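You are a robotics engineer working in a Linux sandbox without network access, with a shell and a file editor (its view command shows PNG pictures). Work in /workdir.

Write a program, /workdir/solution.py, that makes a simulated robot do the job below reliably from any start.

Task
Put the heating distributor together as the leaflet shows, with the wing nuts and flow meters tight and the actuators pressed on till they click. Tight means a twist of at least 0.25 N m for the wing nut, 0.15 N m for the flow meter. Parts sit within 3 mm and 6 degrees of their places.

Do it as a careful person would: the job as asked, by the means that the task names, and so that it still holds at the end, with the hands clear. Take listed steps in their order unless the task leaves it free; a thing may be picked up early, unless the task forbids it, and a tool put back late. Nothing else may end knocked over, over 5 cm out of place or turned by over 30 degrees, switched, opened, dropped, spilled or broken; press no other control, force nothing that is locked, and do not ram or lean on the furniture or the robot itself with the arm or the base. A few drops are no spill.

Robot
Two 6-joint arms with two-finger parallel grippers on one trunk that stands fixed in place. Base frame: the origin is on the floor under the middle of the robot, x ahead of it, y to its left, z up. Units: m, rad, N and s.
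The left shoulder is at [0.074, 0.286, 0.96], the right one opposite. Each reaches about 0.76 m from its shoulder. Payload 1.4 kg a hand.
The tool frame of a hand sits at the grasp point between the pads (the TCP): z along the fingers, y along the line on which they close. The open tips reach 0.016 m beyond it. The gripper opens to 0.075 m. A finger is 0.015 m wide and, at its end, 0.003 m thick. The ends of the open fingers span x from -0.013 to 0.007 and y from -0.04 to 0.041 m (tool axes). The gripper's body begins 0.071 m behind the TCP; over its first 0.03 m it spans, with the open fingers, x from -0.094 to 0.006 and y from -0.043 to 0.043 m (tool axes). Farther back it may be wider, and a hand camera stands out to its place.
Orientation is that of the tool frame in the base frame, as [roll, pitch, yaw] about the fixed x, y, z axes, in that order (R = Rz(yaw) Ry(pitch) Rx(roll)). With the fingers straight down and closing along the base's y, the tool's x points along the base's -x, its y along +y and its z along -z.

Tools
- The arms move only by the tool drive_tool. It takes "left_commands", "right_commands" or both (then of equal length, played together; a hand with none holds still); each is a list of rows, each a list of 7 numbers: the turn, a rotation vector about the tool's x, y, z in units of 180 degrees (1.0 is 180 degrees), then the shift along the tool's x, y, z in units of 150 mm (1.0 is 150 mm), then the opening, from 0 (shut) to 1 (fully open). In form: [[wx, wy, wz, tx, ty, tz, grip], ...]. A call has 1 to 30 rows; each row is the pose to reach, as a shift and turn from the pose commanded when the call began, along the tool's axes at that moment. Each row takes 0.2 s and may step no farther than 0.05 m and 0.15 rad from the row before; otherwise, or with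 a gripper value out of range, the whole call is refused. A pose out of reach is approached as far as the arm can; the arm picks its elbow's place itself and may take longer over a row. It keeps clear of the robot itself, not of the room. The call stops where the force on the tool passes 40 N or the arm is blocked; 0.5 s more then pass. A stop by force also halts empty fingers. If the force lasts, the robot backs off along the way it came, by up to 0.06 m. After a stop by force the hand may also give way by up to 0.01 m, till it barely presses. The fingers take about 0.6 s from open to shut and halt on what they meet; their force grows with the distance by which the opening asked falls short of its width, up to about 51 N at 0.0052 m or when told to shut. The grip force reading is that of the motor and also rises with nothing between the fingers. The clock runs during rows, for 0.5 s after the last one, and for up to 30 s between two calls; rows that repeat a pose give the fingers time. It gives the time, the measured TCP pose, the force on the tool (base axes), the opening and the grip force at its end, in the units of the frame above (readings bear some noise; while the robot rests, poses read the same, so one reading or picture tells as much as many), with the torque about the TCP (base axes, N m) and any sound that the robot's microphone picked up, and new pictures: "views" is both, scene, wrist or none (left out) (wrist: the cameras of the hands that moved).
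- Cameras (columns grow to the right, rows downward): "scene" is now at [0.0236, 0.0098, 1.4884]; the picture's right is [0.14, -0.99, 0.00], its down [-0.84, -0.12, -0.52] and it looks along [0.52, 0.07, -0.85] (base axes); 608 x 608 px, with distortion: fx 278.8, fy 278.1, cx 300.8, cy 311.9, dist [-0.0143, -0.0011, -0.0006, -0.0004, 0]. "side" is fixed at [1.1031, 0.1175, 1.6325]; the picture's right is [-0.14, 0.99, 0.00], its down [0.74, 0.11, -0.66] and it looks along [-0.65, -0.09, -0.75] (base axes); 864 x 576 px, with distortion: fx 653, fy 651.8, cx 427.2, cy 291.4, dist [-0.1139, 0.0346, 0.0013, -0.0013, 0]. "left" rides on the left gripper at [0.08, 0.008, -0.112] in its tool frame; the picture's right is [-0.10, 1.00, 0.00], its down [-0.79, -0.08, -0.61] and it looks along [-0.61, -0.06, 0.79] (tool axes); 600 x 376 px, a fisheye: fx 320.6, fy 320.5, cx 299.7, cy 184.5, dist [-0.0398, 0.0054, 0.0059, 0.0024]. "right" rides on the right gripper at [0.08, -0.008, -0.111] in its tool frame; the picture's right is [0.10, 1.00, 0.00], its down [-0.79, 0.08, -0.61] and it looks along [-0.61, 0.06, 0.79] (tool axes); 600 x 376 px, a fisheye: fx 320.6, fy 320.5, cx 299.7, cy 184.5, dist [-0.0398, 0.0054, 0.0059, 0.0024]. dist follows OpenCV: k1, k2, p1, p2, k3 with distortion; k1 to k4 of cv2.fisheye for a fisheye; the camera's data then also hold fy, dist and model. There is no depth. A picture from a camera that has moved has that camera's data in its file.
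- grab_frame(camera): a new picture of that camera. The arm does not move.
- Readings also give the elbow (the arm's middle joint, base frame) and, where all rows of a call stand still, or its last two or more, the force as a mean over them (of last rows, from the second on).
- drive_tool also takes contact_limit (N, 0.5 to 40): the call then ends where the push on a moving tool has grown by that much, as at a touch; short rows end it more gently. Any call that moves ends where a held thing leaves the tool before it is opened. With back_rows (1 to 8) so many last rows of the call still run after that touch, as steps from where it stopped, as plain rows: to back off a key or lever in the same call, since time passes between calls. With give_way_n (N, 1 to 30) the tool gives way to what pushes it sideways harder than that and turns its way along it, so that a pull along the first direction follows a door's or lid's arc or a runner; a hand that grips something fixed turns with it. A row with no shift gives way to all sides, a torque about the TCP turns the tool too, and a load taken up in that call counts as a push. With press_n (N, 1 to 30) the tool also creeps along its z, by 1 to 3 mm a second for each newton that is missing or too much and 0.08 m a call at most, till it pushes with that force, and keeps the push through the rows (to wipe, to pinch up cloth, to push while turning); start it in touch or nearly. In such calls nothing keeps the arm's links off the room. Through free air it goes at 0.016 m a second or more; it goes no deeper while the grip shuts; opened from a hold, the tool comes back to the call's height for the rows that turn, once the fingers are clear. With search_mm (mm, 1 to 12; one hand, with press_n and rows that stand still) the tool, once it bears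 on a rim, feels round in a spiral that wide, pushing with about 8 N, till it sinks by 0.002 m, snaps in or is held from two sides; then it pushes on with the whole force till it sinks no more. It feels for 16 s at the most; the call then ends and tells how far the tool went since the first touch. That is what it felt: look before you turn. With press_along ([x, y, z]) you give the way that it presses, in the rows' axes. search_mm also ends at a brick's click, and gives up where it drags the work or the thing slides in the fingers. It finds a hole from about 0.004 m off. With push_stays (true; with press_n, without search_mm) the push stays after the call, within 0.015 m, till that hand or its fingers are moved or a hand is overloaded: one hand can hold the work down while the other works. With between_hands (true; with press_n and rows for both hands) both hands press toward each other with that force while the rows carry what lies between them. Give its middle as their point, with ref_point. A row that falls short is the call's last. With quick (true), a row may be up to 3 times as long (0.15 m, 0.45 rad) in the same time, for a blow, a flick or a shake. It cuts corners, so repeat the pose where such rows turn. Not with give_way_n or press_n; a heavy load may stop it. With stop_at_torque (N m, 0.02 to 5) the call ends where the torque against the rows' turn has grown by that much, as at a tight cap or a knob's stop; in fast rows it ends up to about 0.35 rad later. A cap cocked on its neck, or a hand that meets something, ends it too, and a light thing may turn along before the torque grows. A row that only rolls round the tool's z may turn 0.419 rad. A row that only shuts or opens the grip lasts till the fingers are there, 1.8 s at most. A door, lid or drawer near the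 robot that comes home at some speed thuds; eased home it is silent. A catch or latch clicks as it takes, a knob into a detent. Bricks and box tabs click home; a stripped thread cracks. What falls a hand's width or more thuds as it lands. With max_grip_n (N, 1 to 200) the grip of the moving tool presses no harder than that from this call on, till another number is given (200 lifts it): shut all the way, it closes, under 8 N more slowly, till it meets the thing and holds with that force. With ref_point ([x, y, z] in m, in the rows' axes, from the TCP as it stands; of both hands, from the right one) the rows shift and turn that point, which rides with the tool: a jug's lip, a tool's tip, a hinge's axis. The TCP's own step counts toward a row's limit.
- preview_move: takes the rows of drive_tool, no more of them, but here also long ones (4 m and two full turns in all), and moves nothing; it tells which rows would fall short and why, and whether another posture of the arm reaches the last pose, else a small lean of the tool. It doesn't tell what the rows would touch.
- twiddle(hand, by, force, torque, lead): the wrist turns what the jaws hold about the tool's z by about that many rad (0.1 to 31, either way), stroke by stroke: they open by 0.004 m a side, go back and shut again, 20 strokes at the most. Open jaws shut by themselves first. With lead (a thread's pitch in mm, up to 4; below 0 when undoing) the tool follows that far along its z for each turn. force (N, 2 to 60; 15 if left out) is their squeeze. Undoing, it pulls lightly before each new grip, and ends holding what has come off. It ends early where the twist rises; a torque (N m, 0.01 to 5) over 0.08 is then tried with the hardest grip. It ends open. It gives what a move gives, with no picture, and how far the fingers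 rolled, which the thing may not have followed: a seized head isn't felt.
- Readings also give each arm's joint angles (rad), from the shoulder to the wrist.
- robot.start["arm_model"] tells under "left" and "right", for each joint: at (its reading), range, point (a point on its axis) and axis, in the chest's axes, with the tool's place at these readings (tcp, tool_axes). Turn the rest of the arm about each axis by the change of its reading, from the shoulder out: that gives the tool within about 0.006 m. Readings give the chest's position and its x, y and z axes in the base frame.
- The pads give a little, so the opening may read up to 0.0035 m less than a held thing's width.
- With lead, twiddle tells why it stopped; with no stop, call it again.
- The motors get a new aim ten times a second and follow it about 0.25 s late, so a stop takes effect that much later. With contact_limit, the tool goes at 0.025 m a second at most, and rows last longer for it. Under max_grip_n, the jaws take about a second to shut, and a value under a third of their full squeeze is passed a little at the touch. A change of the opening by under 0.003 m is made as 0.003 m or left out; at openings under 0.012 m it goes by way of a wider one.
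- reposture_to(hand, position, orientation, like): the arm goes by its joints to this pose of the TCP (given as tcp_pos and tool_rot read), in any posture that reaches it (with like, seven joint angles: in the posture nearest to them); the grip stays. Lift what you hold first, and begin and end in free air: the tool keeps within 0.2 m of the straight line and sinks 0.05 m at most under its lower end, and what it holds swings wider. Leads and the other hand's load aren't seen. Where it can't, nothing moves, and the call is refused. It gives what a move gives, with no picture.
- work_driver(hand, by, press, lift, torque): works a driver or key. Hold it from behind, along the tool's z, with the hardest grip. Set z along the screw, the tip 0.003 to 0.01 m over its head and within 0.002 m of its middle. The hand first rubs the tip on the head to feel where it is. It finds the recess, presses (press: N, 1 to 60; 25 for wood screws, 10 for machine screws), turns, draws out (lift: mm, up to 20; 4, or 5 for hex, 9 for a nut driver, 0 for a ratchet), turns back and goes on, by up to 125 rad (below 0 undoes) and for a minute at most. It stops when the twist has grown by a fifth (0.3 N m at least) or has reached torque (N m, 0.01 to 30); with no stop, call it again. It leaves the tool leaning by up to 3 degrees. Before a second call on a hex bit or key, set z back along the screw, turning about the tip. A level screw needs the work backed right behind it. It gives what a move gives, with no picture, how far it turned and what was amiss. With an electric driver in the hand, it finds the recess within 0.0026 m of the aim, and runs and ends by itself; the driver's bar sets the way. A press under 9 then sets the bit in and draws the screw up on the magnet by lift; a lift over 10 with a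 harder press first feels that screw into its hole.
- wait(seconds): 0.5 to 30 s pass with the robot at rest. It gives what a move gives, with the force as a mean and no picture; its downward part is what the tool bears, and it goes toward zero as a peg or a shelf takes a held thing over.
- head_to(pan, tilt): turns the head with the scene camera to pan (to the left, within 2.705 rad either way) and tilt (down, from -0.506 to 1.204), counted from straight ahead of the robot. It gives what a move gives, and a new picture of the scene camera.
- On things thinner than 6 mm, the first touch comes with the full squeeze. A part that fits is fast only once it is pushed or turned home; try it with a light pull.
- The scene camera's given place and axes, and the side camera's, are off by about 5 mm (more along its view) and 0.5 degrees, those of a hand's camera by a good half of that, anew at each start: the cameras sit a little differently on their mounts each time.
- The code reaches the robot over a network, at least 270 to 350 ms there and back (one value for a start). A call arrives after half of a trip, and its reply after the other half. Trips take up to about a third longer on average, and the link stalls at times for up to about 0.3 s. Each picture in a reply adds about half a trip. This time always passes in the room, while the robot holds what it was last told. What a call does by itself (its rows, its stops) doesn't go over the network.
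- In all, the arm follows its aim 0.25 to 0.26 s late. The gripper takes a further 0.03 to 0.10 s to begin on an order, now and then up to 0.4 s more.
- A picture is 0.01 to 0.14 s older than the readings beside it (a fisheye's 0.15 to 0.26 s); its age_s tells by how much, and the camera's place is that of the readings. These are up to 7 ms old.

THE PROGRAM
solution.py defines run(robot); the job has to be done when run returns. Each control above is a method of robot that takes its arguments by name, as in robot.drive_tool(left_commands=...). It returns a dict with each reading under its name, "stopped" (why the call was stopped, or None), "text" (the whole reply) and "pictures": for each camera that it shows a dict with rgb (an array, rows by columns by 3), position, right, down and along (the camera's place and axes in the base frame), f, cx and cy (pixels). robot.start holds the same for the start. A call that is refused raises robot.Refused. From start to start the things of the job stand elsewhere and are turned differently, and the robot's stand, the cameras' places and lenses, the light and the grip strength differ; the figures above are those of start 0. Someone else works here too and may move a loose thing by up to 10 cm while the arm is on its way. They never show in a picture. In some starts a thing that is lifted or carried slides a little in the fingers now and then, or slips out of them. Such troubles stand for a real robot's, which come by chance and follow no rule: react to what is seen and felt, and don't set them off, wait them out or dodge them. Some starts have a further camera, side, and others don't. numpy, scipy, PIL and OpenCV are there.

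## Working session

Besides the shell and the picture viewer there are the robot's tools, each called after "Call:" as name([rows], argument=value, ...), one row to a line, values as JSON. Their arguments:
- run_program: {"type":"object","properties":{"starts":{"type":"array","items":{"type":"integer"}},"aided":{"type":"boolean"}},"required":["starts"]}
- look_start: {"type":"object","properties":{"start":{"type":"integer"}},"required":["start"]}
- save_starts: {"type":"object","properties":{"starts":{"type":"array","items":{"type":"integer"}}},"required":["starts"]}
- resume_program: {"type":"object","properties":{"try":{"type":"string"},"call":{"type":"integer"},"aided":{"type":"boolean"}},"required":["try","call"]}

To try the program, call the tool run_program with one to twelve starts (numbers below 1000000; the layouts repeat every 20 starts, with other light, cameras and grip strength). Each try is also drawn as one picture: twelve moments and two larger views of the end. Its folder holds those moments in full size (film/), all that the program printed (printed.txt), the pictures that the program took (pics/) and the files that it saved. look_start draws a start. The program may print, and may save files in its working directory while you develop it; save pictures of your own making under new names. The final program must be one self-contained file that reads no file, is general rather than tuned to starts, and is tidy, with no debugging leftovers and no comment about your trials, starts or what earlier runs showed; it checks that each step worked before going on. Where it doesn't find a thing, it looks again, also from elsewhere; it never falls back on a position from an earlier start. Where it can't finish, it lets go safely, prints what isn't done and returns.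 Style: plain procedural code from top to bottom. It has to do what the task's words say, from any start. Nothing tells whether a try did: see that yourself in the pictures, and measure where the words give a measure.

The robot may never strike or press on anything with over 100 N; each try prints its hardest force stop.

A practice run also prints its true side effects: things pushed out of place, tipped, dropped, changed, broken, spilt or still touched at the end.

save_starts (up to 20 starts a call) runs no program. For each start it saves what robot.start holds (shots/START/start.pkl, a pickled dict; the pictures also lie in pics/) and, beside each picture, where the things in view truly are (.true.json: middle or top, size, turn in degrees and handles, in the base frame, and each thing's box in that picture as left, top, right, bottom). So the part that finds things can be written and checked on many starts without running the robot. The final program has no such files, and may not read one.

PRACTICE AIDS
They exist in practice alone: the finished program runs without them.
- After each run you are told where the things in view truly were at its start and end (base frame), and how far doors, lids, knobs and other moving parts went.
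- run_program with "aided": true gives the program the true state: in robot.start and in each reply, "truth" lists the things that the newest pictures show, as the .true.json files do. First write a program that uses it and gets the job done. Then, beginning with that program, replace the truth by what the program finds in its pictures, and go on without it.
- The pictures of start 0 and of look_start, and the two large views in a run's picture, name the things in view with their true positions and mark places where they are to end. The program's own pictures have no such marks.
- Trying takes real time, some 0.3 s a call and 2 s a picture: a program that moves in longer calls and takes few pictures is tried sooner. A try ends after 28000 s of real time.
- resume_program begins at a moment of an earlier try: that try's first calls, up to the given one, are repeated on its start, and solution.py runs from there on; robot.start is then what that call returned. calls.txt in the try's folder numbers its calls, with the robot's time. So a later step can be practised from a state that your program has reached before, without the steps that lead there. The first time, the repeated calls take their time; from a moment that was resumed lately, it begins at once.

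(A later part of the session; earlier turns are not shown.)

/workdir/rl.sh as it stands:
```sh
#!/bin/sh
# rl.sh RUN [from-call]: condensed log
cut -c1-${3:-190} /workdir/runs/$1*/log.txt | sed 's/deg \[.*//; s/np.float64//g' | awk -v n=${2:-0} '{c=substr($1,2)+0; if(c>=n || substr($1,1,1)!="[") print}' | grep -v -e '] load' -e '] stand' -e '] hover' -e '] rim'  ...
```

Call:
run_program(starts=[201,202,205,206,207,208,209,210,211,216,217,218], aided=true)

```text
start 201: the program ran to its end; ended at 2724 s after 1017 calls; force stops 0; side effects: none; picture: runs/046_start201/film.png
truly, at the start (base frame, m): distributor stand middle [0.506, 0.002, 0.793], turned 98.0 degrees; red flow bar middle [0.44, 0.266, 0.788], turned 13.0 degrees; blue return bar middle [0.42, 0.352, 0.788], turned 13.0 degrees; clamp strap middle [0.341, 0.109, 0.747], turned 8.0 degrees; clamp strap middle [0.313, -0.132, 0.747], turned 168.0 degrees; wing nut middle [0.306, -0.266, 0.748], turned 21.0 degrees; wing nut middle [0.351, -0.002, 0.748], turned -17.0 degrees; flow meter middle [0.519, -0.41, 0.753], turned 127.0 degrees; valve actuator middle [0.53, -0.237, 0.76], turned -68.0 degrees; flow meter middle [0.489, -0.342, 0.753], turned 81.0 degrees; valve actuator middle [0.313, -0.335, 0.76], turned 135.0 degrees; flow meter middle [0.361, -0.425, 0.753], turned 47.0 degrees; valve actuator middle [0.68, -0.329, 0.76], turned 3.0 degrees; meter holder middle [0.442, -0.283, 0.751], turned -88.0 degrees; bar rest middle [0.447, 0.313, 0.76], turned 13.0 degrees; thumb screw middle [0.35, -0.545, 0.762], turned -90.0 degrees
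truly, at the end (base frame, m): distributor stand middle [0.506, 0.002, 0.793], turned 98.0 degrees; red flow bar middle [0.454, -0.023, 0.804], turned 98.0 degrees; blue return bar middle [0.564, -0.007, 0.804], turned 98.0 degrees; clamp strap middle [0.521, -0.102, 0.822], turned -82.0 degrees; clamp strap middle [0.493, 0.106, 0.822], turned -82.0 degrees; wing nut middle [0.521, -0.102, 0.841], turned -61.0 degrees; wing nut middle [0.492, 0.106, 0.841], turned -165.0 degrees; flow meter middle [0.445, 0.044, 0.857], turned 162.0 degrees; valve actuator middle [0.561, 0.01, 0.85], turned -36.0 degrees; flow meter middle [0.459, -0.055, 0.857], turned -123.0 degrees; valve actuator middle [0.568, -0.04, 0.85], turned -89.0 degrees; flow meter middle [0.452, -0.006, 0.857], turned -159.0 degrees; valve actuator middle [0.555, 0.059, 0.85], turned 89.0 degrees; thumb screw middle [0.35, -0.545, 0.762], turned -90.0 degrees; thumb screw middle [0.35, -0.587, 0.762], turned -90.0 degrees; thumb screw middle [0.35, -0.629, 0.762], turned -90.0 degrees

start 202: the program ran to its end; ended at 5151 s after 2552 calls; force stops 0; side effects: none; picture: runs/046_start202/film.png
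truly, at the start (base frame, m): distributor stand middle [0.55, 0.205, 0.793], turned 98.0 degrees; red flow bar middle [0.502, 0.423, 0.788], turned -10.0 degrees; blue return bar middle [0.517, 0.51, 0.788], turned -10.0 degrees; clamp strap middle [0.361, 0.241, 0.747], turned -161.0 degrees; clamp strap middle [0.405, 0.064, 0.747], turned 1.0 degrees; wing nut middle [0.626, -0.022, 0.748], turned -179.0 degrees; wing nut middle [0.553, -0.285, 0.748], turned 41.0 degrees; flow meter middle [0.359, 0.001, 0.753], turned 20.0 degrees; valve actuator middle [0.409, -0.22, 0.76], turned 15.0 degrees; flow meter middle [0.364, -0.258, 0.753], turned -100.0 degrees; valve actuator middle [0.571, -0.113, 0.76], turned 25.0 degrees; flow meter middle [0.325, -0.071, 0.753], turned 171.0 degrees; valve actuator middle [0.684, -0.138, 0.76], turned 60.0 degrees; meter holder middle [0.495, -0.13, 0.751], turned -90.0 degrees; thumb screw middle [0.4, -0.395, 0.762], turned -90.0 degrees; thumb screw middle [0.4, -0.437, 0.762], turned -90.0 degrees
truly, at the end (base frame, m): distributor stand middle [0.55, 0.204, 0.793], turned 99.0 degrees; red flow bar middle [0.499, 0.179, 0.804], turned 99.0 degrees; blue return bar middle [0.607, 0.196, 0.804], turned 98.0 degrees; clamp strap middle [0.535, 0.308, 0.822], turned -81.0 degrees; clamp strap middle [0.565, 0.1, 0.822], turned 99.0 degrees; wing nut middle [0.566, 0.101, 0.841], turned 82.0 degrees; wing nut middle [0.535, 0.308, 0.841], turned 87.0 degrees; flow meter middle [0.489, 0.245, 0.857], turned 53.0 degrees; valve actuator middle [0.612, 0.163, 0.852], turned -26.0 degrees; flow meter middle [0.504, 0.146, 0.857], turned -139.0 degrees; valve actuator middle [0.571, -0.113, 0.76], turned 25.0 degrees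; flow meter middle [0.497, 0.196, 0.857], turned 94.0 degrees; valve actuator middle [0.684, -0.138, 0.76], turned 60.0 degrees; thumb screw middle [0.4, -0.521, 0.762], turned -90.0 degrees; thumb screw middle [0.4, -0.479, 0.762], turned -90.0 degrees; thumb screw middle [0.4, -0.437, 0.762], turned -90.0 degrees
Stopped: the actuator does not click
Not done: 3 of 3 actuator parts

start 205: the program ran to its end; ended at 3765 s after 1563 calls; force stops 0; side effects: none; picture: runs/046_start205/film.png
truly, at the start (base frame, m): distributor stand middle [0.44, 0.36, 0.793], turned -90.0 degrees; red flow bar middle [0.427, 0.666, 0.788], turned 1.0 degrees; blue return bar middle [0.425, 0.754, 0.788], turned 1.0 degrees; clamp strap middle [0.46, 0.556, 0.747], turned 105.0 degrees; clamp strap middle [0.249, 0.259, 0.747], turned 7.0 degrees; wing nut middle [0.474, 0.187, 0.748], turned 38.0 degrees; wing nut middle [0.461, -0.073, 0.748], turned 108.0 degrees; flow meter middle [0.234, 0.421, 0.753], turned -122.0 degrees; valve actuator middle [0.483, 0.108, 0.76], turned 54.0 degrees; flow meter middle [0.323, 0.08, 0.753], turned 175.0 degrees; valve actuator middle [0.231, 0.123, 0.76], turned -45.0 degrees; flow meter middle [0.233, -0.012, 0.753], turned -145.0 degrees; valve actuator middle [0.585, 0.066, 0.76], turned 93.0 degrees; meter holder middle [0.368, 0.066, 0.751], turned -102.0 degrees; thumb screw middle [0.3, -0.195, 0.762], turned -90.0 degrees; thumb screw middle [0.3, -0.237, 0.762], turned -90.0 degrees
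truly, at the end (base frame, m): distributor stand middle [0.44, 0.36, 0.793], turned -90.0 degrees; red flow bar middle [0.495, 0.376, 0.804], turned -90.0 degrees; blue return bar middle [0.385, 0.378, 0.804], turned -90.0 degrees; clamp strap middle [0.44, 0.464, 0.822], turned 89.0 degrees; clamp strap middle [0.44, 0.256, 0.822], turned -91.0 degrees; wing nut middle [0.44, 0.465, 0.841], turned 119.0 degrees; wing nut middle [0.44, 0.255, 0.841], turned -171.0 degrees; flow meter middle [0.495, 0.359, 0.857], turned 7.0 degrees; valve actuator middle [0.385, 0.361, 0.85], turned 135.0 degrees; flow meter middle [0.495, 0.409, 0.857], turned -169.0 degrees; valve actuator middle [0.385, 0.311, 0.85], turned 113.0 degrees; flow meter middle [0.495, 0.309, 0.857], turned -115.0 degrees; valve actuator middle [0.385, 0.411, 0.85], turned 123.0 degrees; cable entry plate middle [0.275, -0.505, 0.753], turned -90.0 degrees; cable entry plate middle [0.325, -0.505, 0.753], turned -90.0 degrees; comb busbar middle [0.32, -0.645, 0.748], turned -90.0 degrees

start 206: the program ran to its end; ended at 2715 s after 1018 calls; force stops 0; side effects: none; picture: runs/046_start206/film.png
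truly, at the start (base frame, m): distributor stand middle [0.537, 0.224, 0.793], turned -86.0 degrees; red flow bar middle [0.43, 0.492, 0.788], turned -6.0 degrees; blue return bar middle [0.439, 0.579, 0.788], turned -6.0 degrees; clamp strap middle [0.348, 0.205, 0.747], turned -175.0 degrees; clamp strap middle [0.286, -0.069, 0.747], turned 165.0 degrees; wing nut middle [0.324, -0.21, 0.748], turned 127.0 degrees; wing nut middle [0.294, 0.172, 0.748], turned -27.0 degrees; flow meter middle [0.264, 0.017, 0.753], turned 145.0 degrees; valve actuator middle [0.608, -0.032, 0.76], turned 84.0 degrees; flow meter middle [0.597, 0.029, 0.753], turned 34.0 degrees; valve actuator middle [0.337, 0.081, 0.76], turned -18.0 degrees; flow meter middle [0.489, -0.039, 0.753], turned 35.0 degrees; valve actuator middle [0.601, -0.158, 0.76], turned -83.0 degrees; thumb screw middle [0.35, -0.387, 0.762], turned -90.0 degrees; thumb screw middle [0.35, -0.429, 0.762], turned -90.0 degrees; thumb screw middle [0.35, -0.345, 0.762], turned -90.0 degrees
truly, at the end (base frame, m): distributor stand middle [0.537, 0.224, 0.793], turned -86.0 degrees; red flow bar middle [0.591, 0.246, 0.804], turned -86.0 degrees; blue return bar middle [0.48, 0.238, 0.804], turned -86.0 degrees; clamp strap middle [0.529, 0.33, 0.822], turned -86.0 degrees; clamp strap middle [0.543, 0.121, 0.822], turned -86.0 degrees; wing nut middle [0.544, 0.12, 0.841], turned 13.0 degrees; wing nut middle [0.529, 0.329, 0.841], turned 79.0 degrees; flow meter middle [0.592, 0.229, 0.857], turned -83.0 degrees; valve actuator middle [0.485, 0.172, 0.85], turned 6.0 degrees; flow meter middle [0.588, 0.279, 0.857], turned 135.0 degrees; valve actuator middle [0.478, 0.271, 0.851], turned -89.0 degrees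; flow meter middle [0.595, 0.179, 0.857], turned 121.0 degrees; valve actuator middle [0.481, 0.221, 0.85], turned -135.0 degrees; thumb screw middle [0.35, -0.471, 0.762], turned -90.0 degrees; blanking plug middle [0.35, -0.527, 0.748], turned -90.0 degrees; cable entry plate middle [0.325, -0.655, 0.753], turned -90.0 degrees

start 207: the program ran to its end; ended at 1468 s after 566 calls; force stops 0; side effects: none; picture: runs/046_start207/film.png
truly, at the start (base frame, m): distributor stand middle [0.617, 0.106, 0.793], turned -79.0 degrees; red flow bar middle [0.49, 0.389, 0.788], turned 3.0 degrees; blue return bar middle [0.485, 0.477, 0.788], turned 3.0 degrees; clamp strap middle [0.556, 0.287, 0.747], turned 92.0 degrees; clamp strap middle [0.414, -0.037, 0.747], turned 12.0 degrees; wing nut middle [0.797, -0.209, 0.748], turned 119.0 degrees; wing nut middle [0.431, -0.312, 0.748], turned -150.0 degrees; flow meter middle [0.617, -0.105, 0.753], turned 97.0 degrees; valve actuator middle [0.674, -0.346, 0.76], turned -77.0 degrees; flow meter middle [0.512, -0.124, 0.753], turned -130.0 degrees; valve actuator middle [0.703, -0.117, 0.76], turned 72.0 degrees; flow meter middle [0.418, 0.063, 0.753], turned 117.0 degrees; valve actuator middle [0.44, -0.228, 0.76], turned -48.0 degrees; thumb screw middle [0.45, -0.487, 0.762], turned -90.0 degrees; thumb screw middle [0.45, -0.445, 0.762], turned -90.0 degrees; thumb screw middle [0.45, -0.529, 0.762], turned -90.0 degrees
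truly, at the end (base frame, m): distributor stand middle [0.617, 0.106, 0.793], turned -79.0 degrees; red flow bar middle [0.668, 0.134, 0.804], turned -80.0 degrees; blue return bar middle [0.559, 0.112, 0.804], turned -79.0 degrees; clamp strap middle [0.598, 0.209, 0.822], turned 101.0 degrees; clamp strap middle [0.637, 0.004, 0.822], turned 100.0 degrees; wing nut middle [0.814, -0.2, 0.748], turned 128.0 degrees; wing nut middle [0.598, 0.21, 0.841], turned 177.0 degrees; flow meter middle [0.518, -0.304, 0.753], turned -91.0 degrees; valve actuator middle [0.674, -0.346, 0.76], turned -77.0 degrees; flow meter middle [0.434, -0.149, 0.753], turned 89.0 degrees; valve actuator middle [0.51, -0.218, 0.76], turned 165.0 degrees; flow meter middle [0.418, 0.063, 0.753], turned 116.0 degrees; valve actuator middle [0.44, -0.228, 0.76], turned -48.0 degrees; thumb screw middle [0.45, -0.529, 0.762], turned -90.0 degrees; thumb screw middle [0.45, -0.571, 0.762], turned -90.0 degrees; thumb screw middle [0.45, -0.487, 0.762], turned -90.0 degrees
Stopped: there is no way to take the nut
Not done: 1 of 2 nut parts
Not done: 3 of 3 meter parts
Not done: 3 of 3 actuator parts

start 208: the program ran to its end; ended at 3895 s after 1536 calls; force stops 0; side effects: none; picture: runs/046_start208/film.png
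truly, at the start (base frame, m): distributor stand middle [0.572, -0.01, 0.793], turned -95.0 degrees; red flow bar middle [0.57, 0.285, 0.788], turned 14.0 degrees; blue return bar middle [0.549, 0.37, 0.788], turned 14.0 degrees; clamp strap middle [0.541, 0.173, 0.747], turned -86.0 degrees; clamp strap middle [0.43, -0.085, 0.747], turned 0.0 degrees; wing nut middle [0.394, -0.352, 0.748], turned 126.0 degrees; wing nut middle [0.367, -0.006, 0.748], turned 122.0 degrees; flow meter middle [0.562, -0.401, 0.753], turned -119.0 degrees; valve actuator middle [0.665, -0.236, 0.76], turned -104.0 degrees; flow meter middle [0.383, -0.131, 0.753], turned -126.0 degrees; valve actuator middle [0.797, -0.354, 0.76], turned 70.0 degrees; flow meter middle [0.728, -0.141, 0.753], turned -43.0 degrees; valve actuator middle [0.449, -0.261, 0.76], turned -169.0 degrees; meter holder middle [0.575, -0.285, 0.751], turned -100.0 degrees; thumb screw middle [0.45, -0.545, 0.762], turned -90.0 degrees
truly, at the end (base frame, m): distributor stand middle [0.572, -0.01, 0.793], turned -95.0 degrees; red flow bar middle [0.629, 0.001, 0.804], turned -95.0 degrees; blue return bar middle [0.519, 0.012, 0.804], turned -95.0 degrees; clamp strap middle [0.582, 0.094, 0.822], turned -95.0 degrees; clamp strap middle [0.562, -0.114, 0.822], turned -96.0 degrees; wing nut middle [0.562, -0.115, 0.841], turned -169.0 degrees; wing nut middle [0.582, 0.094, 0.841], turned 77.0 degrees; flow meter middle [0.622, -0.065, 0.857], turned 156.0 degrees; valve actuator middle [0.518, -0.004, 0.85], turned -116.0 degrees; flow meter middle [0.632, 0.034, 0.857], turned -167.0 degrees; valve actuator middle [0.841, -0.353, 0.766], turned -178.0 degrees; flow meter middle [0.627, -0.016,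 0.857], turned -129.0 degrees; valve actuator middle [0.522, 0.045, 0.85], turned -151.0 degrees; thumb screw middle [0.45, -0.545, 0.762], turned -90.0 degrees; thumb screw middle [0.45, -0.587, 0.762], turned -90.0 degrees; thumb screw middle [0.45, -0.629, 0.762], turned -90.0 degrees
Stopped: there is no way to take the actuator
Not done: 1 of 3 actuator parts

start 209: the program ran to its end; ended at 2738 s after 1109 calls; force stops 0; side effects: none; picture: runs/046_start209/film.png
truly, at the start (base frame, m): distributor stand middle [0.54, 0.06, 0.793], turned -90.0 degrees; red flow bar middle [0.464, 0.349, 0.788], turned 12.0 degrees; blue return bar middle [0.446, 0.435, 0.788], turned 12.0 degrees; clamp strap middle [0.406, 0.181, 0.747], turned -7.0 degrees; clamp strap middle [0.376, -0.087, 0.747], turned -2.0 degrees; wing nut middle [0.351, 0.146, 0.748], turned -114.0 degrees; wing nut middle [0.63, -0.224, 0.748], turned -128.0 degrees; flow meter middle [0.683, 0.044, 0.753], turned -28.0 degrees; valve actuator middle [0.655, -0.15, 0.76], turned 44.0 degrees; flow meter middle [0.487, -0.376, 0.753], turned -150.0 degrees; valve actuator middle [0.385, -0.246, 0.76], turned 160.0 degrees; flow meter middle [0.411, -0.076, 0.753], turned -27.0 degrees; valve actuator middle [0.635, -0.344, 0.76], turned -154.0 degrees; bar rest middle [0.472, 0.396, 0.76], turned 12.0 degrees; meter holder middle [0.495, -0.23, 0.751], turned -90.0 degrees; thumb screw middle [0.4, -0.495, 0.762], turned -90.0 degrees
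truly, at the end (base frame, m): distributor stand middle [0.54, 0.06, 0.793], turned -90.0 degrees; red flow bar middle [0.595, 0.076, 0.804], turned -90.0 degrees; blue return bar middle [0.485, 0.076, 0.804], turned -90.0 degrees; clamp strap middle [0.539, 0.164, 0.822], turned 90.0 degrees; clamp strap middle [0.54, -0.044, 0.822], turned 90.0 degrees; wing nut middle [0.54, 0.165, 0.841], turned 66.0 degrees; wing nut middle [0.54, -0.045, 0.841], turned 100.0 degrees; flow meter middle [0.595, 0.059, 0.857], turned -177.0 degrees; valve actuator middle [0.485, 0.009, 0.85], turned -70.0 degrees; flow meter middle [0.595, 0.009, 0.857], turned -1.0 degrees; valve actuator middle [0.485, 0.109, 0.85], turned -124.0 degrees; flow meter middle [0.595, 0.109, 0.857], turned 154.0 degrees; valve actuator middle [0.485, 0.059, 0.85], turned -147.0 degrees; thumb screw middle [0.4, -0.537, 0.762], turned -90.0 degrees; thumb screw middle [0.4, -0.579, 0.762], turned -90.0 degrees; thumb screw middle [0.4, -0.495, 0.762], turned -90.0 degrees

start 210: the program ran to its end; ended at 6667 s after 2266 calls; force stops 0; side effects: none; picture: runs/046_start210/film.png
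truly, at the start (base frame, m): distributor stand middle [0.493, 0.242, 0.793], turned -89.0 degrees; red flow bar middle [0.419, 0.445, 0.788], turned 0.0 degrees; blue return bar middle [0.474, 0.616, 0.778], turned -2.0 degrees; clamp strap middle [0.32, 0.276, 0.747], turned -12.0 degrees; clamp strap middle [0.343, 0.082, 0.747], turned 179.0 degrees; wing nut middle [0.712, -0.099, 0.748], turned -152.0 degrees; wing nut middle [0.346, -0.205, 0.748], turned -72.0 degrees; flow meter middle [0.362, 0.276, 0.753], turned -34.0 degrees; valve actuator middle [0.631, 0.148, 0.76], turned -92.0 degrees; flow meter middle [0.612, -0.048, 0.753], turned 61.0 degrees; valve actuator middle [0.578, 0.026, 0.76], turned -89.0 degrees; flow meter middle [0.342, -0.035, 0.753], turned -168.0 degrees; valve actuator middle [0.54, -0.192, 0.76], turned 41.0 degrees; meter holder middle [0.445, -0.08, 0.751], turned -90.0 degrees; thumb screw middle [0.35, -0.345, 0.762], turned -90.0 degrees; thumb screw middle [0.35, -0.387, 0.762], turned -90.0 degrees
truly, at the end (base frame, m): distributor stand middle [0.493, 0.242, 0.793], turned -89.0 degrees; red flow bar middle [0.547, 0.26, 0.804], turned -89.0 degrees; blue return bar middle [0.437, 0.258, 0.804], turned -89.0 degrees; clamp strap middle [0.491, 0.347, 0.822], turned -89.0 degrees; clamp strap middle [0.495, 0.137, 0.822], turned -89.0 degrees; wing nut middle [0.494, 0.137, 0.841], turned 39.0 degrees; wing nut middle [0.491, 0.347, 0.841], turned 105.0 degrees; flow meter middle [0.547, 0.293, 0.857], turned -86.0 degrees; valve actuator middle [0.631, 0.148, 0.76], turned -92.0 degrees; flow meter middle [0.548, 0.243, 0.857], turned -12.0 degrees; valve actuator middle [0.438, 0.191, 0.85], turned -109.0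 degrees; flow meter middle [0.548, 0.193, 0.857], turned -141.0 degrees; valve actuator middle [0.437, 0.291, 0.85], turned -97.0 degrees; blanking plug middle [0.35, -0.527, 0.748], turned -90.0 degrees; cable entry plate middle [0.325, -0.655, 0.753], turned -90.0 degrees; thumb screw middle [0.371, -0.462, 0.762], turned -101.0 degrees
Stopped: the actuator is nowhere to be seen
Not done: 1 of 3 actuator parts

start 211: the program ran to its end; ended at 1447 s after 518 calls; force stops 0; side effects: hm nut1 on the floor; picture: runs/046_start211/film.png
truly, at the start (base frame, m): distributor stand middle [0.591, 0.165, 0.793], turned 98.0 degrees; red flow bar middle [0.523, 0.441, 0.788], turned 0.0 degrees; blue return bar middle [0.523, 0.529, 0.788], turned 0.0 degrees; clamp strap middle [0.408, 0.267, 0.747], turned 6.0 degrees; clamp strap middle [0.43, 0.065, 0.747], turned 0.0 degrees; wing nut middle [0.491, -0.06, 0.748], turned -88.0 degrees; wing nut middle [0.395, -0.008, 0.748], turned 88.0 degrees; flow meter middle [0.386, 0.146, 0.753], turned 165.0 degrees; valve actuator middle [0.663, -0.223, 0.76], turned 5.0 degrees; flow meter middle [0.39, -0.09, 0.753], turned -83.0 degrees; valve actuator middle [0.539, -0.278, 0.76], turned 104.0 degrees; flow meter middle [0.468, -0.036, 0.753], turned 3.0 degrees; valve actuator middle [0.447, -0.215, 0.76], turned -172.0 degrees; meter holder middle [0.545, -0.13, 0.751], turned -90.0 degrees; thumb screw middle [0.45, -0.395, 0.762], turned -90.0 degrees; thumb screw middle [0.45, -0.437, 0.762], turned -90.0 degrees
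truly, at the end (base frame, m): distributor stand middle [0.591, 0.165, 0.793], turned 98.0 degrees; red flow bar middle [0.54, 0.139, 0.804], turned 98.0 degrees; blue return bar middle [0.648, 0.157, 0.804], turned 98.0 degrees; clamp strap middle [0.575, 0.268, 0.822], turned 99.0 degrees; clamp strap middle [0.607, 0.062, 0.822], turned 98.0 degrees; wing nut middle [0.576, 0.268, 0.841], turned 94.0 degrees; wing nut middle [0.985, -0.411, 0.011], turned 37.0 degrees; flow meter middle [0.381, 0.133, 0.753], turned -102.0 degrees; valve actuator middle [0.663, -0.223, 0.76], turned 5.0 degrees; flow meter middle [0.39, -0.09, 0.753], turned -83.0 degrees; valve actuator middle [0.539, -0.278, 0.76], turned 104.0 degrees; flow meter middle [0.464, -0.036, 0.753], turned -1.0 degrees; valve actuator middle [0.447, -0.215, 0.76], turned -172.0 degrees; thumb screw middle [0.45, -0.521, 0.762], turned -90.0 degrees; thumb screw middle [0.45, -0.479, 0.762], turned -90.0 degrees; thumb screw middle [0.45, -0.437, 0.762], turned -90.0 degrees
Stopped: there is no way to take the nut
Not done: 1 of 2 nut parts
Not done: 3 of 3 meter parts
Not done: 3 of 3 actuator parts

start 216: the program ran to its end; ended at 4358 s after 1893 calls; force stops 0; side effects: none; picture: runs/046_start216/film.png
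truly, at the start (base frame, m): distributor stand middle [0.64, 0.13, 0.793], turned 84.0 degrees; red flow bar middle [0.526, 0.398, 0.788], turned -17.0 degrees; blue return bar middle [0.552, 0.482, 0.788], turned -17.0 degrees; clamp strap middle [0.401, 0.18, 0.747], turned 1.0 degrees; clamp strap middle [0.455, 0.037, 0.747], turned 3.0 degrees; wing nut middle [0.434, -0.194, 0.748], turned -4.0 degrees; wing nut middle [0.761, -0.217, 0.748], turned -93.0 degrees; flow meter middle [0.493, -0.326, 0.753], turned 137.0 degrees; valve actuator middle [0.433, -0.121, 0.76], turned 30.0 degrees; flow meter middle [0.51, 0.081, 0.753], turned 138.0 degrees; valve actuator middle [0.619, -0.206, 0.76], turned -84.0 degrees; flow meter middle [0.402, -0.265, 0.753], turned 161.0 degrees; valve actuator middle [0.437, -0.349, 0.76], turned -178.0 degrees; meter holder middle [0.545, -0.18, 0.751], turned -90.0 degrees; thumb screw middle [0.45, -0.445, 0.762], turned -90.0 degrees; thumb screw middle [0.45, -0.487, 0.762], turned -90.0 degrees
truly, at the end (base frame, m): distributor stand middle [0.638, 0.131, 0.793], turned 84.0 degrees; red flow bar middle [0.582, 0.121, 0.804], turned 84.0 degrees; blue return bar middle [0.691, 0.108, 0.804], turned 84.0 degrees; clamp strap middle [0.65, 0.234, 0.822], turned 82.0 degrees; clamp strap middle [0.628, 0.027, 0.822], turned 83.0 degrees; wing nut middle [0.65, 0.235, 0.841], turned 115.0 degrees; wing nut middle [0.627, 0.026, 0.841], turned 127.0 degrees; flow meter middle [0.59, 0.187, 0.857], turned 87.0 degrees; valve actuator middle [0.693, 0.125, 0.851], turned -174.0 degrees; flow meter middle [0.584, 0.138, 0.857], turned -162.0 degrees; valve actuator middle [0.699, 0.175, 0.852], turned 111.0 degrees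; flow meter middle [0.579, 0.088, 0.857], turned -151.0 degrees; valve actuator middle [0.688, 0.075, 0.851], turned 178.0 degrees; thumb screw middle [0.45, -0.529, 0.762], turned -90.0 degrees; thumb screw middle [0.45, -0.571, 0.762], turned -90.0 degrees; thumb screw middle [0.45, -0.487, 0.762], turned -90.0 degrees
Stopped: the actuator does not click
Not done: 1 of 3 actuator parts

start 217: the program ran to its end; ended at 2675 s after 1043 calls; force stops 0; side effects: none; picture: runs/046_start217/film.png
truly, at the start (base frame, m): distributor stand middle [0.525, 0.192, 0.793], turned -85.0 degrees; red flow bar middle [0.506, 0.453, 0.788], turned 10.0 degrees; blue return bar middle [0.491, 0.54, 0.788], turned 10.0 degrees; clamp strap middle [0.381, 0.269, 0.747], turned -5.0 degrees; clamp strap middle [0.38, 0.065, 0.747], turned 0.0 degrees; wing nut middle [0.386, -0.19, 0.748], turned 161.0 degrees; wing nut middle [0.378, -0.069, 0.748], turned 64.0 degrees; flow meter middle [0.319, 0.201, 0.753], turned -87.0 degrees; valve actuator middle [0.581, -0.217, 0.76], turned 33.0 degrees; flow meter middle [0.595, -0.14, 0.753], turned -132.0 degrees; valve actuator middle [0.478, -0.297, 0.76], turned -47.0 degrees; flow meter middle [0.669, -0.197, 0.753], turned 158.0 degrees; valve actuator middle [0.616, -0.306, 0.76], turned -175.0 degrees; meter holder middle [0.495, -0.13, 0.751], turned -90.0 degrees; thumb screw middle [0.4, -0.395, 0.762], turned -90.0 degrees; thumb screw middle [0.4, -0.437, 0.762], turned -90.0 degrees
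truly, at the end (base frame, m): distributor stand middle [0.525, 0.192, 0.793], turned -84.0 degrees; red flow bar middle [0.578, 0.216, 0.804], turned -85.0 degrees; blue return bar middle [0.469, 0.204, 0.804], turned -84.0 degrees; clamp strap middle [0.516, 0.297, 0.822], turned -84.0 degrees; clamp strap middle [0.536, 0.089, 0.822], turned 96.0 degrees; wing nut middle [0.515, 0.297, 0.841], turned -106.0 degrees; wing nut middle [0.535, 0.088, 0.841], turned 109.0 degrees; flow meter middle [0.584, 0.149, 0.857], turned -142.0 degrees; valve actuator middle [0.471, 0.187, 0.851], turned -126.0 degrees; flow meter middle [0.58, 0.199, 0.857], turned 145.0 degrees; valve actuator middle [0.466, 0.236, 0.851], turned -126.0 degrees; flow meter middle [0.575, 0.249, 0.857], turned 123.0 degrees; valve actuator middle [0.476, 0.137, 0.851], turned -116.0 degrees; thumb screw middle [0.4, -0.521, 0.762], turned -90.0 degrees; thumb screw middle [0.4, -0.479, 0.762], turned -90.0 degrees; thumb screw middle [0.4, -0.437, 0.762], turned -90.0 degrees

start 218: the program ran to its end; ended at 3042 s after 1213 calls; force stops 0; side effects: none; picture: runs/046_start218/film.png
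truly, at the start (base frame, m): distributor stand middle [0.607, 0.336, 0.793], turned -101.0 degrees; red flow bar middle [0.582, 0.601, 0.788], turned -9.0 degrees; blue return bar middle [0.596, 0.688, 0.788], turned -9.0 degrees; clamp strap middle [0.396, 0.355, 0.747], turned -3.0 degrees; clamp strap middle [0.452, 0.391, 0.747], turned 177.0 degrees; wing nut middle [0.443, -0.142, 0.748], turned 72.0 degrees; wing nut middle [0.513, -0.111, 0.748], turned 81.0 degrees; flow meter middle [0.682, -0.091, 0.753], turned 135.0 degrees; valve actuator middle [0.399, 0.226, 0.76], turned -103.0 degrees; flow meter middle [0.448, 0.131, 0.753], turned -111.0 degrees; valve actuator middle [0.469, -0.031, 0.76], turned 144.0 degrees; flow meter middle [0.598, -0.09, 0.753], turned -159.0 degrees; valve actuator middle [0.428, 0.052, 0.76], turned 95.0 degrees; thumb screw middle [0.45, -0.371, 0.762], turned -90.0 degrees; thumb screw middle [0.45, -0.329, 0.762], turned -90.0 degrees; thumb screw middle [0.45, -0.287, 0.762], turned -90.0 degrees
truly, at the end (base frame, m): distributor stand middle [0.607, 0.336, 0.793], turned -101.0 degrees; red flow bar middle [0.664, 0.343, 0.804], turned -101.0 degrees; blue return bar middle [0.555, 0.364, 0.804], turned -101.0 degrees; clamp strap middle [0.588, 0.234, 0.822], turned -101.0 degrees; clamp strap middle [0.626, 0.44, 0.822], turned 79.0 degrees; wing nut middle [0.587, 0.233, 0.841], turned 122.0 degrees; wing nut middle [0.626, 0.439, 0.841], turned -38.0 degrees; flow meter middle [0.651, 0.277, 0.857], turned -133.0 degrees; valve actuator middle [0.561, 0.396, 0.851], turned 135.0 degrees; flow meter middle [0.67, 0.376, 0.857], turned -170.0 degrees; valve actuator middle [0.552, 0.347, 0.851], turned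 44.0 degrees; flow meter middle [0.661, 0.326, 0.857], turned -143.0 degrees; valve actuator middle [0.543, 0.298, 0.85], turned -89.0 degrees; cable entry plate middle [0.425, -0.555, 0.753], turned -90.0 degrees; blanking plug middle [0.45, -0.427, 0.748], turned -90.0 degrees
```

```bash
cd /workdir
for s in 201 202 205 206 207 208 209 210 211 216 217 218; do echo "== $s $(ls -la --time-style=full-iso runs/046_start$s/log.txt | awk '{print substr($7,1,8)}')"; grep SETBACK runs/046_start$s/log.txt | sed 's/^\[\([0-9]*\) t[0-9]*\] SETBACK/\1/' | awk '{c=$1; $1=""; if($0==p){n++; l=c} else {if(p!="") printf "%s%s%s; ", f,(n>1?"-"l" x"n:""),p; p=$0; f=c; n=1}} END{if(p!="") printf "%s%s%s\n", f,(n>1?"-"l" x"n:""),p}' | sed 's/ the / /g' | cut -c1-900; done
```

```text
== 201 15:10:46
69 fingers missed red bar; 348 nut is not where it was
== 202 15:56:45
519 strap does not go into its seat; 549 left arm cannot go straight to its goal; 646 nut is not where it was; 783 fingers missed nut; 1097-1371 x2 nut does not go into its seat; 2141 meter does not go into its seat; 2439-2549 x12 actuator does not click
== 205 15:26:56
130 fingers missed nut; 250 strap is not where it was; 352 nut slipped from fingers; 710 nut does not go into its seat
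== 206 15:12:32
154 strap does not lie as expected
== 207 14:50:16
65 meter is not where it was; 444 nut does not lie as expected; 514 nut is not where it was; 564-564 x10 there is no way to take nut
== 208 15:25:49
434 fingers missed nut; 1321-1434 x2 actuator does not come to hand; 1534-1534 x10 there is no way to take actuator
== 209 15:12:48
== 210 16:06:30
99 actuator is not where it was; 146 left arm cannot go straight to its goal; 285 fingers missed nut; 313 nut is not where it was; 332 fingers missed nut; 359 nut slipped from fingers; 414 nut is not where it was; 444-474 x2 fingers missed nut; 688 nut is not where it was; 718 right arm was stopped on its way; 1336 actuator is not where it was; 1385 fingers missed actuator; 1494-1559 x3 actuator is not where it was; 1671 fingers missed actuator; 1703-1799 x3 actuator is not where it was; 2050 actuator is nowhere to be seen; 2090 actuator is not where it was; 2138 actuator does not lie as expected; 2201-2264 x2 actuator is nowhere to be seen
== 211 14:49:34
235 fingers missed nut; 256 nut slipped from fingers; 314 nut is not where it was; 351 nut slipped from fingers; 517-517 x12 there is no way to take nut
== 216 15:43:36
98 fingers missed red bar; 483 fingers missed nut; 802-1023 x3 nut does not come tight; 1598-1683 x3 actuator does not click; 1738 left arm cannot go straight to its goal; 1791-1890 x11 actuator does not click
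== 217 15:11:18
== 218 15:15:13
1002 actuator slipped from fingers; 1054 actuator is not where it was
```

```bash
cd /workdir && ./rl.sh 046_start211 205 175 | awk -F'[[ ]' '$2<385' | grep -v -e STROKE -e likeness | sed 's/(\[[^]]*\], \[[^]]*\])$//' | cut -c1-175 | head -75;  ./rl.sh 046_start211 480 175 | grep -v STROKE | head -12
```

```text
[207 t463]   lower 0.5 3.7 [-1.7, 0.2, 1.1]
[208 t465]   lower 2.5 -4.4 [-0.2, 0.6, 1.4]
[209 t465] PECK strap 0 [-0. -0.] [0.1 0.2] True -12.4 ('true', array([-0.1, -0.4, 17.5]), (98.0, 2))
[211 t469]   lower 0.5 3.2 [-4.1, 2.3, 1.4]
[212 t471]   lower 2.5 2.7 [-3.1, 0.8, 2.4]
[216 t476] PLACED strap 0.66 -0.08 44 [-0.6  1.7  0.9] [ 0.2  0.  -0.1] ([0.607, 0.062, 0.822], 99.0, 0)
[216 t476] DONE strap ([0.607, 0.062, 0.822], 99.0, 0)
[216 t476] checkpoint strap2
[216 t476] plan nut right 2  0.041 [ 0.  8. 16.]  10/28 -> 51/89 [0.4256 0.0625 0.744 ] 10.6
[221 t497] track nut 0.84 0.72 98 shown 1.00 0 [-0.2  2.5  1.7] mm [ 0.  -0.2  0.1] deg
[223 t500] track nut 0.81 0.71 94 shown 1.00 0 [-0.8  3.3  2.3] mm [ 0.  -0.1  0.3] deg
[228 t507] track nut 0.77 0.62 89 shown 1.00 0 [0.8 3.8 2.5] mm [ 0.  -0.3  0.1] deg
[232 t513] at grasp [-0.3  0.3  0.5] mm [-0.3 -0.1 -0.2] deg
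[233 t513]    >> drive_tool {'max_grip_n': 30} stopped in row 1 (right hand): the held thing left the tool; the commanded pose is now the measured one | 
[234 t517] closed 0.0 0.1 
[235 t518] SETBACK the fingers missed the nut
[238 t525] locate nut 0.66 0.48 76 3 [-18.3  10.7  -4. ] mm [ 13.1 -13.  -72.2] deg
[238 t525] locate meter 0.89 0.56 94 0 [2.5 0.9 0.5] mm [-0.1 -0.1 -0.4] deg
[238 t525] plan nut right 2  0.041 [ 3.  8. 18.]  18/20 -> 43/80 [0.4249 0.06   0.744 ] 10.6
[240 t535] track nut 0.87 0.66 99 shown 1.00 3 [1.9 0.9 1.2] mm [0.8 0.3 3.3] deg
[242 t538] track nut 0.69 0.69 79 shown 1.00 3 [1.5 0.2 0.8] mm [0.5 0.3 4.2] deg
[248 t546] track nut 0.79 0.71 85 shown 1.00 3 [1.3 0.8 1.6] mm [0.9 0.5 4.4] deg
[253 t554] at grasp [ 0.1 -0.   0.7] mm [ 0.5 -0.5  0.2] deg
[254 t556] closed 0.0393 26.8 
[255 t556]    >> drive_tool {} stopped in row 8 (right hand): the held thing left the tool; the commanded pose is now the measured one | 
[256 t559]    >> reposture_to {'hand': 'right', 'position': [0.373162955201167, -0.008602801838701582, 0.7936966366509702], 'like': [0.527, 0.714, 0.0, 1.728, 0.649, 1.239, 1.
[256 t560] SETBACK the nut slipped from the fingers
[257 t560]    >> drive_tool {'max_grip_n': 200} None | heard: thud
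[259 t569] locate nut 0.00 -0.21 0 0 [0. 0. 0.] mm [0. 0. 0.] deg
[259 t569] locate nut 0.78 0.68 75 3 [ 2.4 -1.2  1. ] mm [ 0.2 -1.7 -1.9] deg
[261 t577] locate nut 0.06 -0.08 7 0 [-2.9  0.5  0.2] mm [-0.   0.  -0.3] deg
[266 t596] locate nut 0.07 -0.03 2 2 [ 0.1 -0.   0.1] mm [ 0.  0. -0.] deg
[268 t603] locate nut 0.00 -0.10 0 2 [0. 0. 0.] mm [ 0.  0. -0.] deg
[271 t616] locate nut 0.00 -0.09 0 2 [0. 0. 0.] mm [ 0.  0. -0.] deg
[274 t626] locate nut 0.12 0.18 14 3 [-1.2  4.  -0.2] mm [ 0.4 -0.  -0.5] deg
[274 t626] rest 0.66 101 [-2.8 -1.6 -0.7] mm [0.  0.1 0.1] deg
[276 t633] locate nut 0.08 0.16 9 3 [-0.4  5.2  0.4] mm [-0.1  0.   1.1] deg
[278 t640] locate nut 0.05 0.11 6 3 [2.4 2.  0.1] mm [-0.3 -0.  -1.3] deg
[280 t647] locate nut 0.05 0.06 6 3 [-0.9  4.3  0.2] mm [ 0.   0.  -0.4] deg
[283 t659] locate nut 0.27 0.28 29 4 [0.6 0.4 0.2] mm [-0.5 -0.7 -1.4] deg
[283 t659] locate nut 0.92 0.16 22 3 [-0.9 -0.8  1.9] mm [ 0.2 -0.1  1.2] deg
[283 t659] locate nut 0.92 0.14 22 4 [-2.   1.   1.3] mm [ 0.2 -0.  -1.7] deg
[287 t678] locate nut 0.39 0.39 37 1 [ 0.9 -0.2  1.3] mm [-0.   0.  -0.1] deg
[287 t678] locate nut 0.36 0.33 14 3 [ 0.3 -0.1 -1.4] mm [ 1.6 -1.1  5.8] deg
[287 t678] locate nut 0.23 0.10 19 0 [ 0.  -1.8 -2. ] mm [ 0.   0.  -0.8] deg
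[290 t695] locate nut 0.27 0.31 17 2 [ 1.  -1.4 -0.7] mm [0.2 0.2 0.6] deg
[290 t695] locate nut 0.00 0.32 0 3 [ 0.  -0.   0.2] mm [-0. -0. -0.] deg
[290 t695] locate nut 0.11 0.14 10 1 [ 2.1  0.9 -5.1] mm [-0.   0.   1.3] deg
[293 t712] locate nut 0.20 0.37 16 2 [ 1.6 -1.5 -0. ] mm [ 0.   0.1 -0.2] deg
[293 t712] locate nut 0.00 0.29 0 1 [ 0.   0.  -1.5] mm [-0.  0. -0.] deg
[293 t712] locate nut 0.31 0.17 25 0 [-0.1  0.9  1.8] mm [ 0.  -0.   0.3] deg
[296 t727] locate nut 0.34 0.33 30 4 [ 2.3 -1.2 -1.5] mm [0.4 0.2 2.8] deg
[296 t727] locate nut 0.29 0.29 30 0 [-0.8 -3.9 -0.7] mm [ 0.1 -0.1 -1.5] deg
[296 t727] locate nut 0.00 0.24 0 2 [ 0.   0.  -2.3] mm [0. 0. 0.] deg
[298 t735] locate nut 0.57 0.40 29 0 [-1.8 -3.1 -0.1] mm [ 0.  -0.1 -1. ] deg
[298 t735] locate nut 0.00 0.34 0 1 [ 0.   0.  -2.8] mm [ 0.  0. -0.] deg
[298 t735] locate nut 0.00 0.21 0 4 [ 0.   0.  -3.5] mm [-0.  0. -0.] deg
[300 t742] locate nut 0.68 0.22 13 4 [-1.  -0.4 -2.6] mm [ 0.1 -0.2  0.8] deg
[300 t742] locate nut 0.09 0.17 7 1 [ 0.3 -0.8 -4.2] mm [-0.  -0.   0.1] deg
[300 t742] locate nut 0.60 0.16 12 2 [ 1.4 -1.9 -2.2] mm [0.  0.6 1.4] deg
[303 t758] locate nut 0.27 0.38 20 2 [ 1.3 -1.6  0.7] mm [ 0.2  0.1 -0.4] deg
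[303 t758] locate nut 0.28 0.28 22 1 [ 0.7  1.6 -0.8] mm [-0.   0.  -0.4] deg
[303 t758] locate nut 0.00 0.09 0 2 [ 0.   0.  -4.3] mm [ 0.  0. -0.] deg
[305 t765] locate nut 0.28 0.49 13 4 [-0.5  0.6  0.2] mm [-0. -0.  0.] deg
[305 t765] locate nut 0.00 0.07 0 2 [ 0.   0.  -3.8] mm [-0.  0. -0.] deg
[305 t765] locate nut 0.00 -0.13 0 3 [0.  0.  5.5] mm [ 0. -0. -0.] deg
[307 t771] locate nut 0.30 0.39 18 4 [ 1.4 -0.7 -0.4] mm [ 0.1 -0.3  1.7] deg
[307 t771] locate nut 0.25 0.32 15 0 [ 0.9 -0.4 -1.8] mm [ 0.   0.  -0.3] deg
[307 t771] locate nut 0.35 0.29 25 4 [-1.6  1.2 -0.7] mm [0.4 0.1 0.7] deg
[310 t786] locate nut 0.55 0.48 24 0 [-0.9 -2.4 -0.4] mm [ 0.1 -0.1 -1.3] deg
[310 t786] plan nut right 3 rough 0.013 [ 1. 20. -0.]  14/38 -> 14/38 [ 0.4392 -0.2947  0.7483] 31.5
[314 t808] track nut 0.00 -0.08 0 shown 1.00 0 [-0.4  0.2  0. ] mm [0. 0. 0.] deg
[314 t808] SETBACK the nut is not where it was
[315 t812] plan nut right 3 rough 0.037 [ 6. 11. 14.]  26/63 -> 25/62 [0.4392 0.0547 0.7482] 23.6
[317 t822] track nut 0.75 0.49 50 shown 0.71 3 [-0.7  2.2 -0.3] mm [-0.  -0.2  0.9] deg
[482 t1308] locate nut 0.02 -0.17 2 0 [0.7 0.6 0.2] mm [-0.  -0.   0.5] deg
[482 t1308] locate actuator 0.94 0.75 145 0 [-0.8 -1.1 -1.9] mm [-0.   0.1 -0.2] deg
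[484 t1316] locate nut 0.01 -0.12 1 0 [1.  0.9 0.2] mm [-0.  -0.   0.6] deg
[489 t1334] locate nut 0.10 0.19 12 3 [-0.3  4.1  0. ] mm [-0.4  0.1  1.8] deg
[489 t1334] rest 0.67 102 [ 0.5 -0.8 -0.4] mm [0.  0.1 0. ] deg
[491 t1340] locate nut 0.08 0.28 9 3 [-2.7  3.9  0. ] mm [ 0.5 -0.1 -2.3] deg
[494 t1352] locate nut 0.04 -0.06 2 2 [-0.3  0.1 -0.2] mm [-0.1 -0.   0.1] deg
[496 t1358] locate nut 0.00 -0.13 0 2 [0. 0. 0.] mm [ 0.  0. -0.] deg
[499 t1371] locate nut 0.00 -0.12 0 2 [0. 0. 0.] mm [ 0.  0. -0.] deg
[502 t1381] locate nut 0.06 0.11 7 3 [2.2 2.5 0.2] mm [-0.2 -0.  -1. ] deg
[502 t1381] rest 0.72 122 [-1.5  2.8  0. ] mm [-0.   0.1 -0.2] deg
[504 t1388] locate nut 0.09 0.09 10 3 [-1.2  4.4  0.4] mm [ 0.1  0.  -0.4] deg
```

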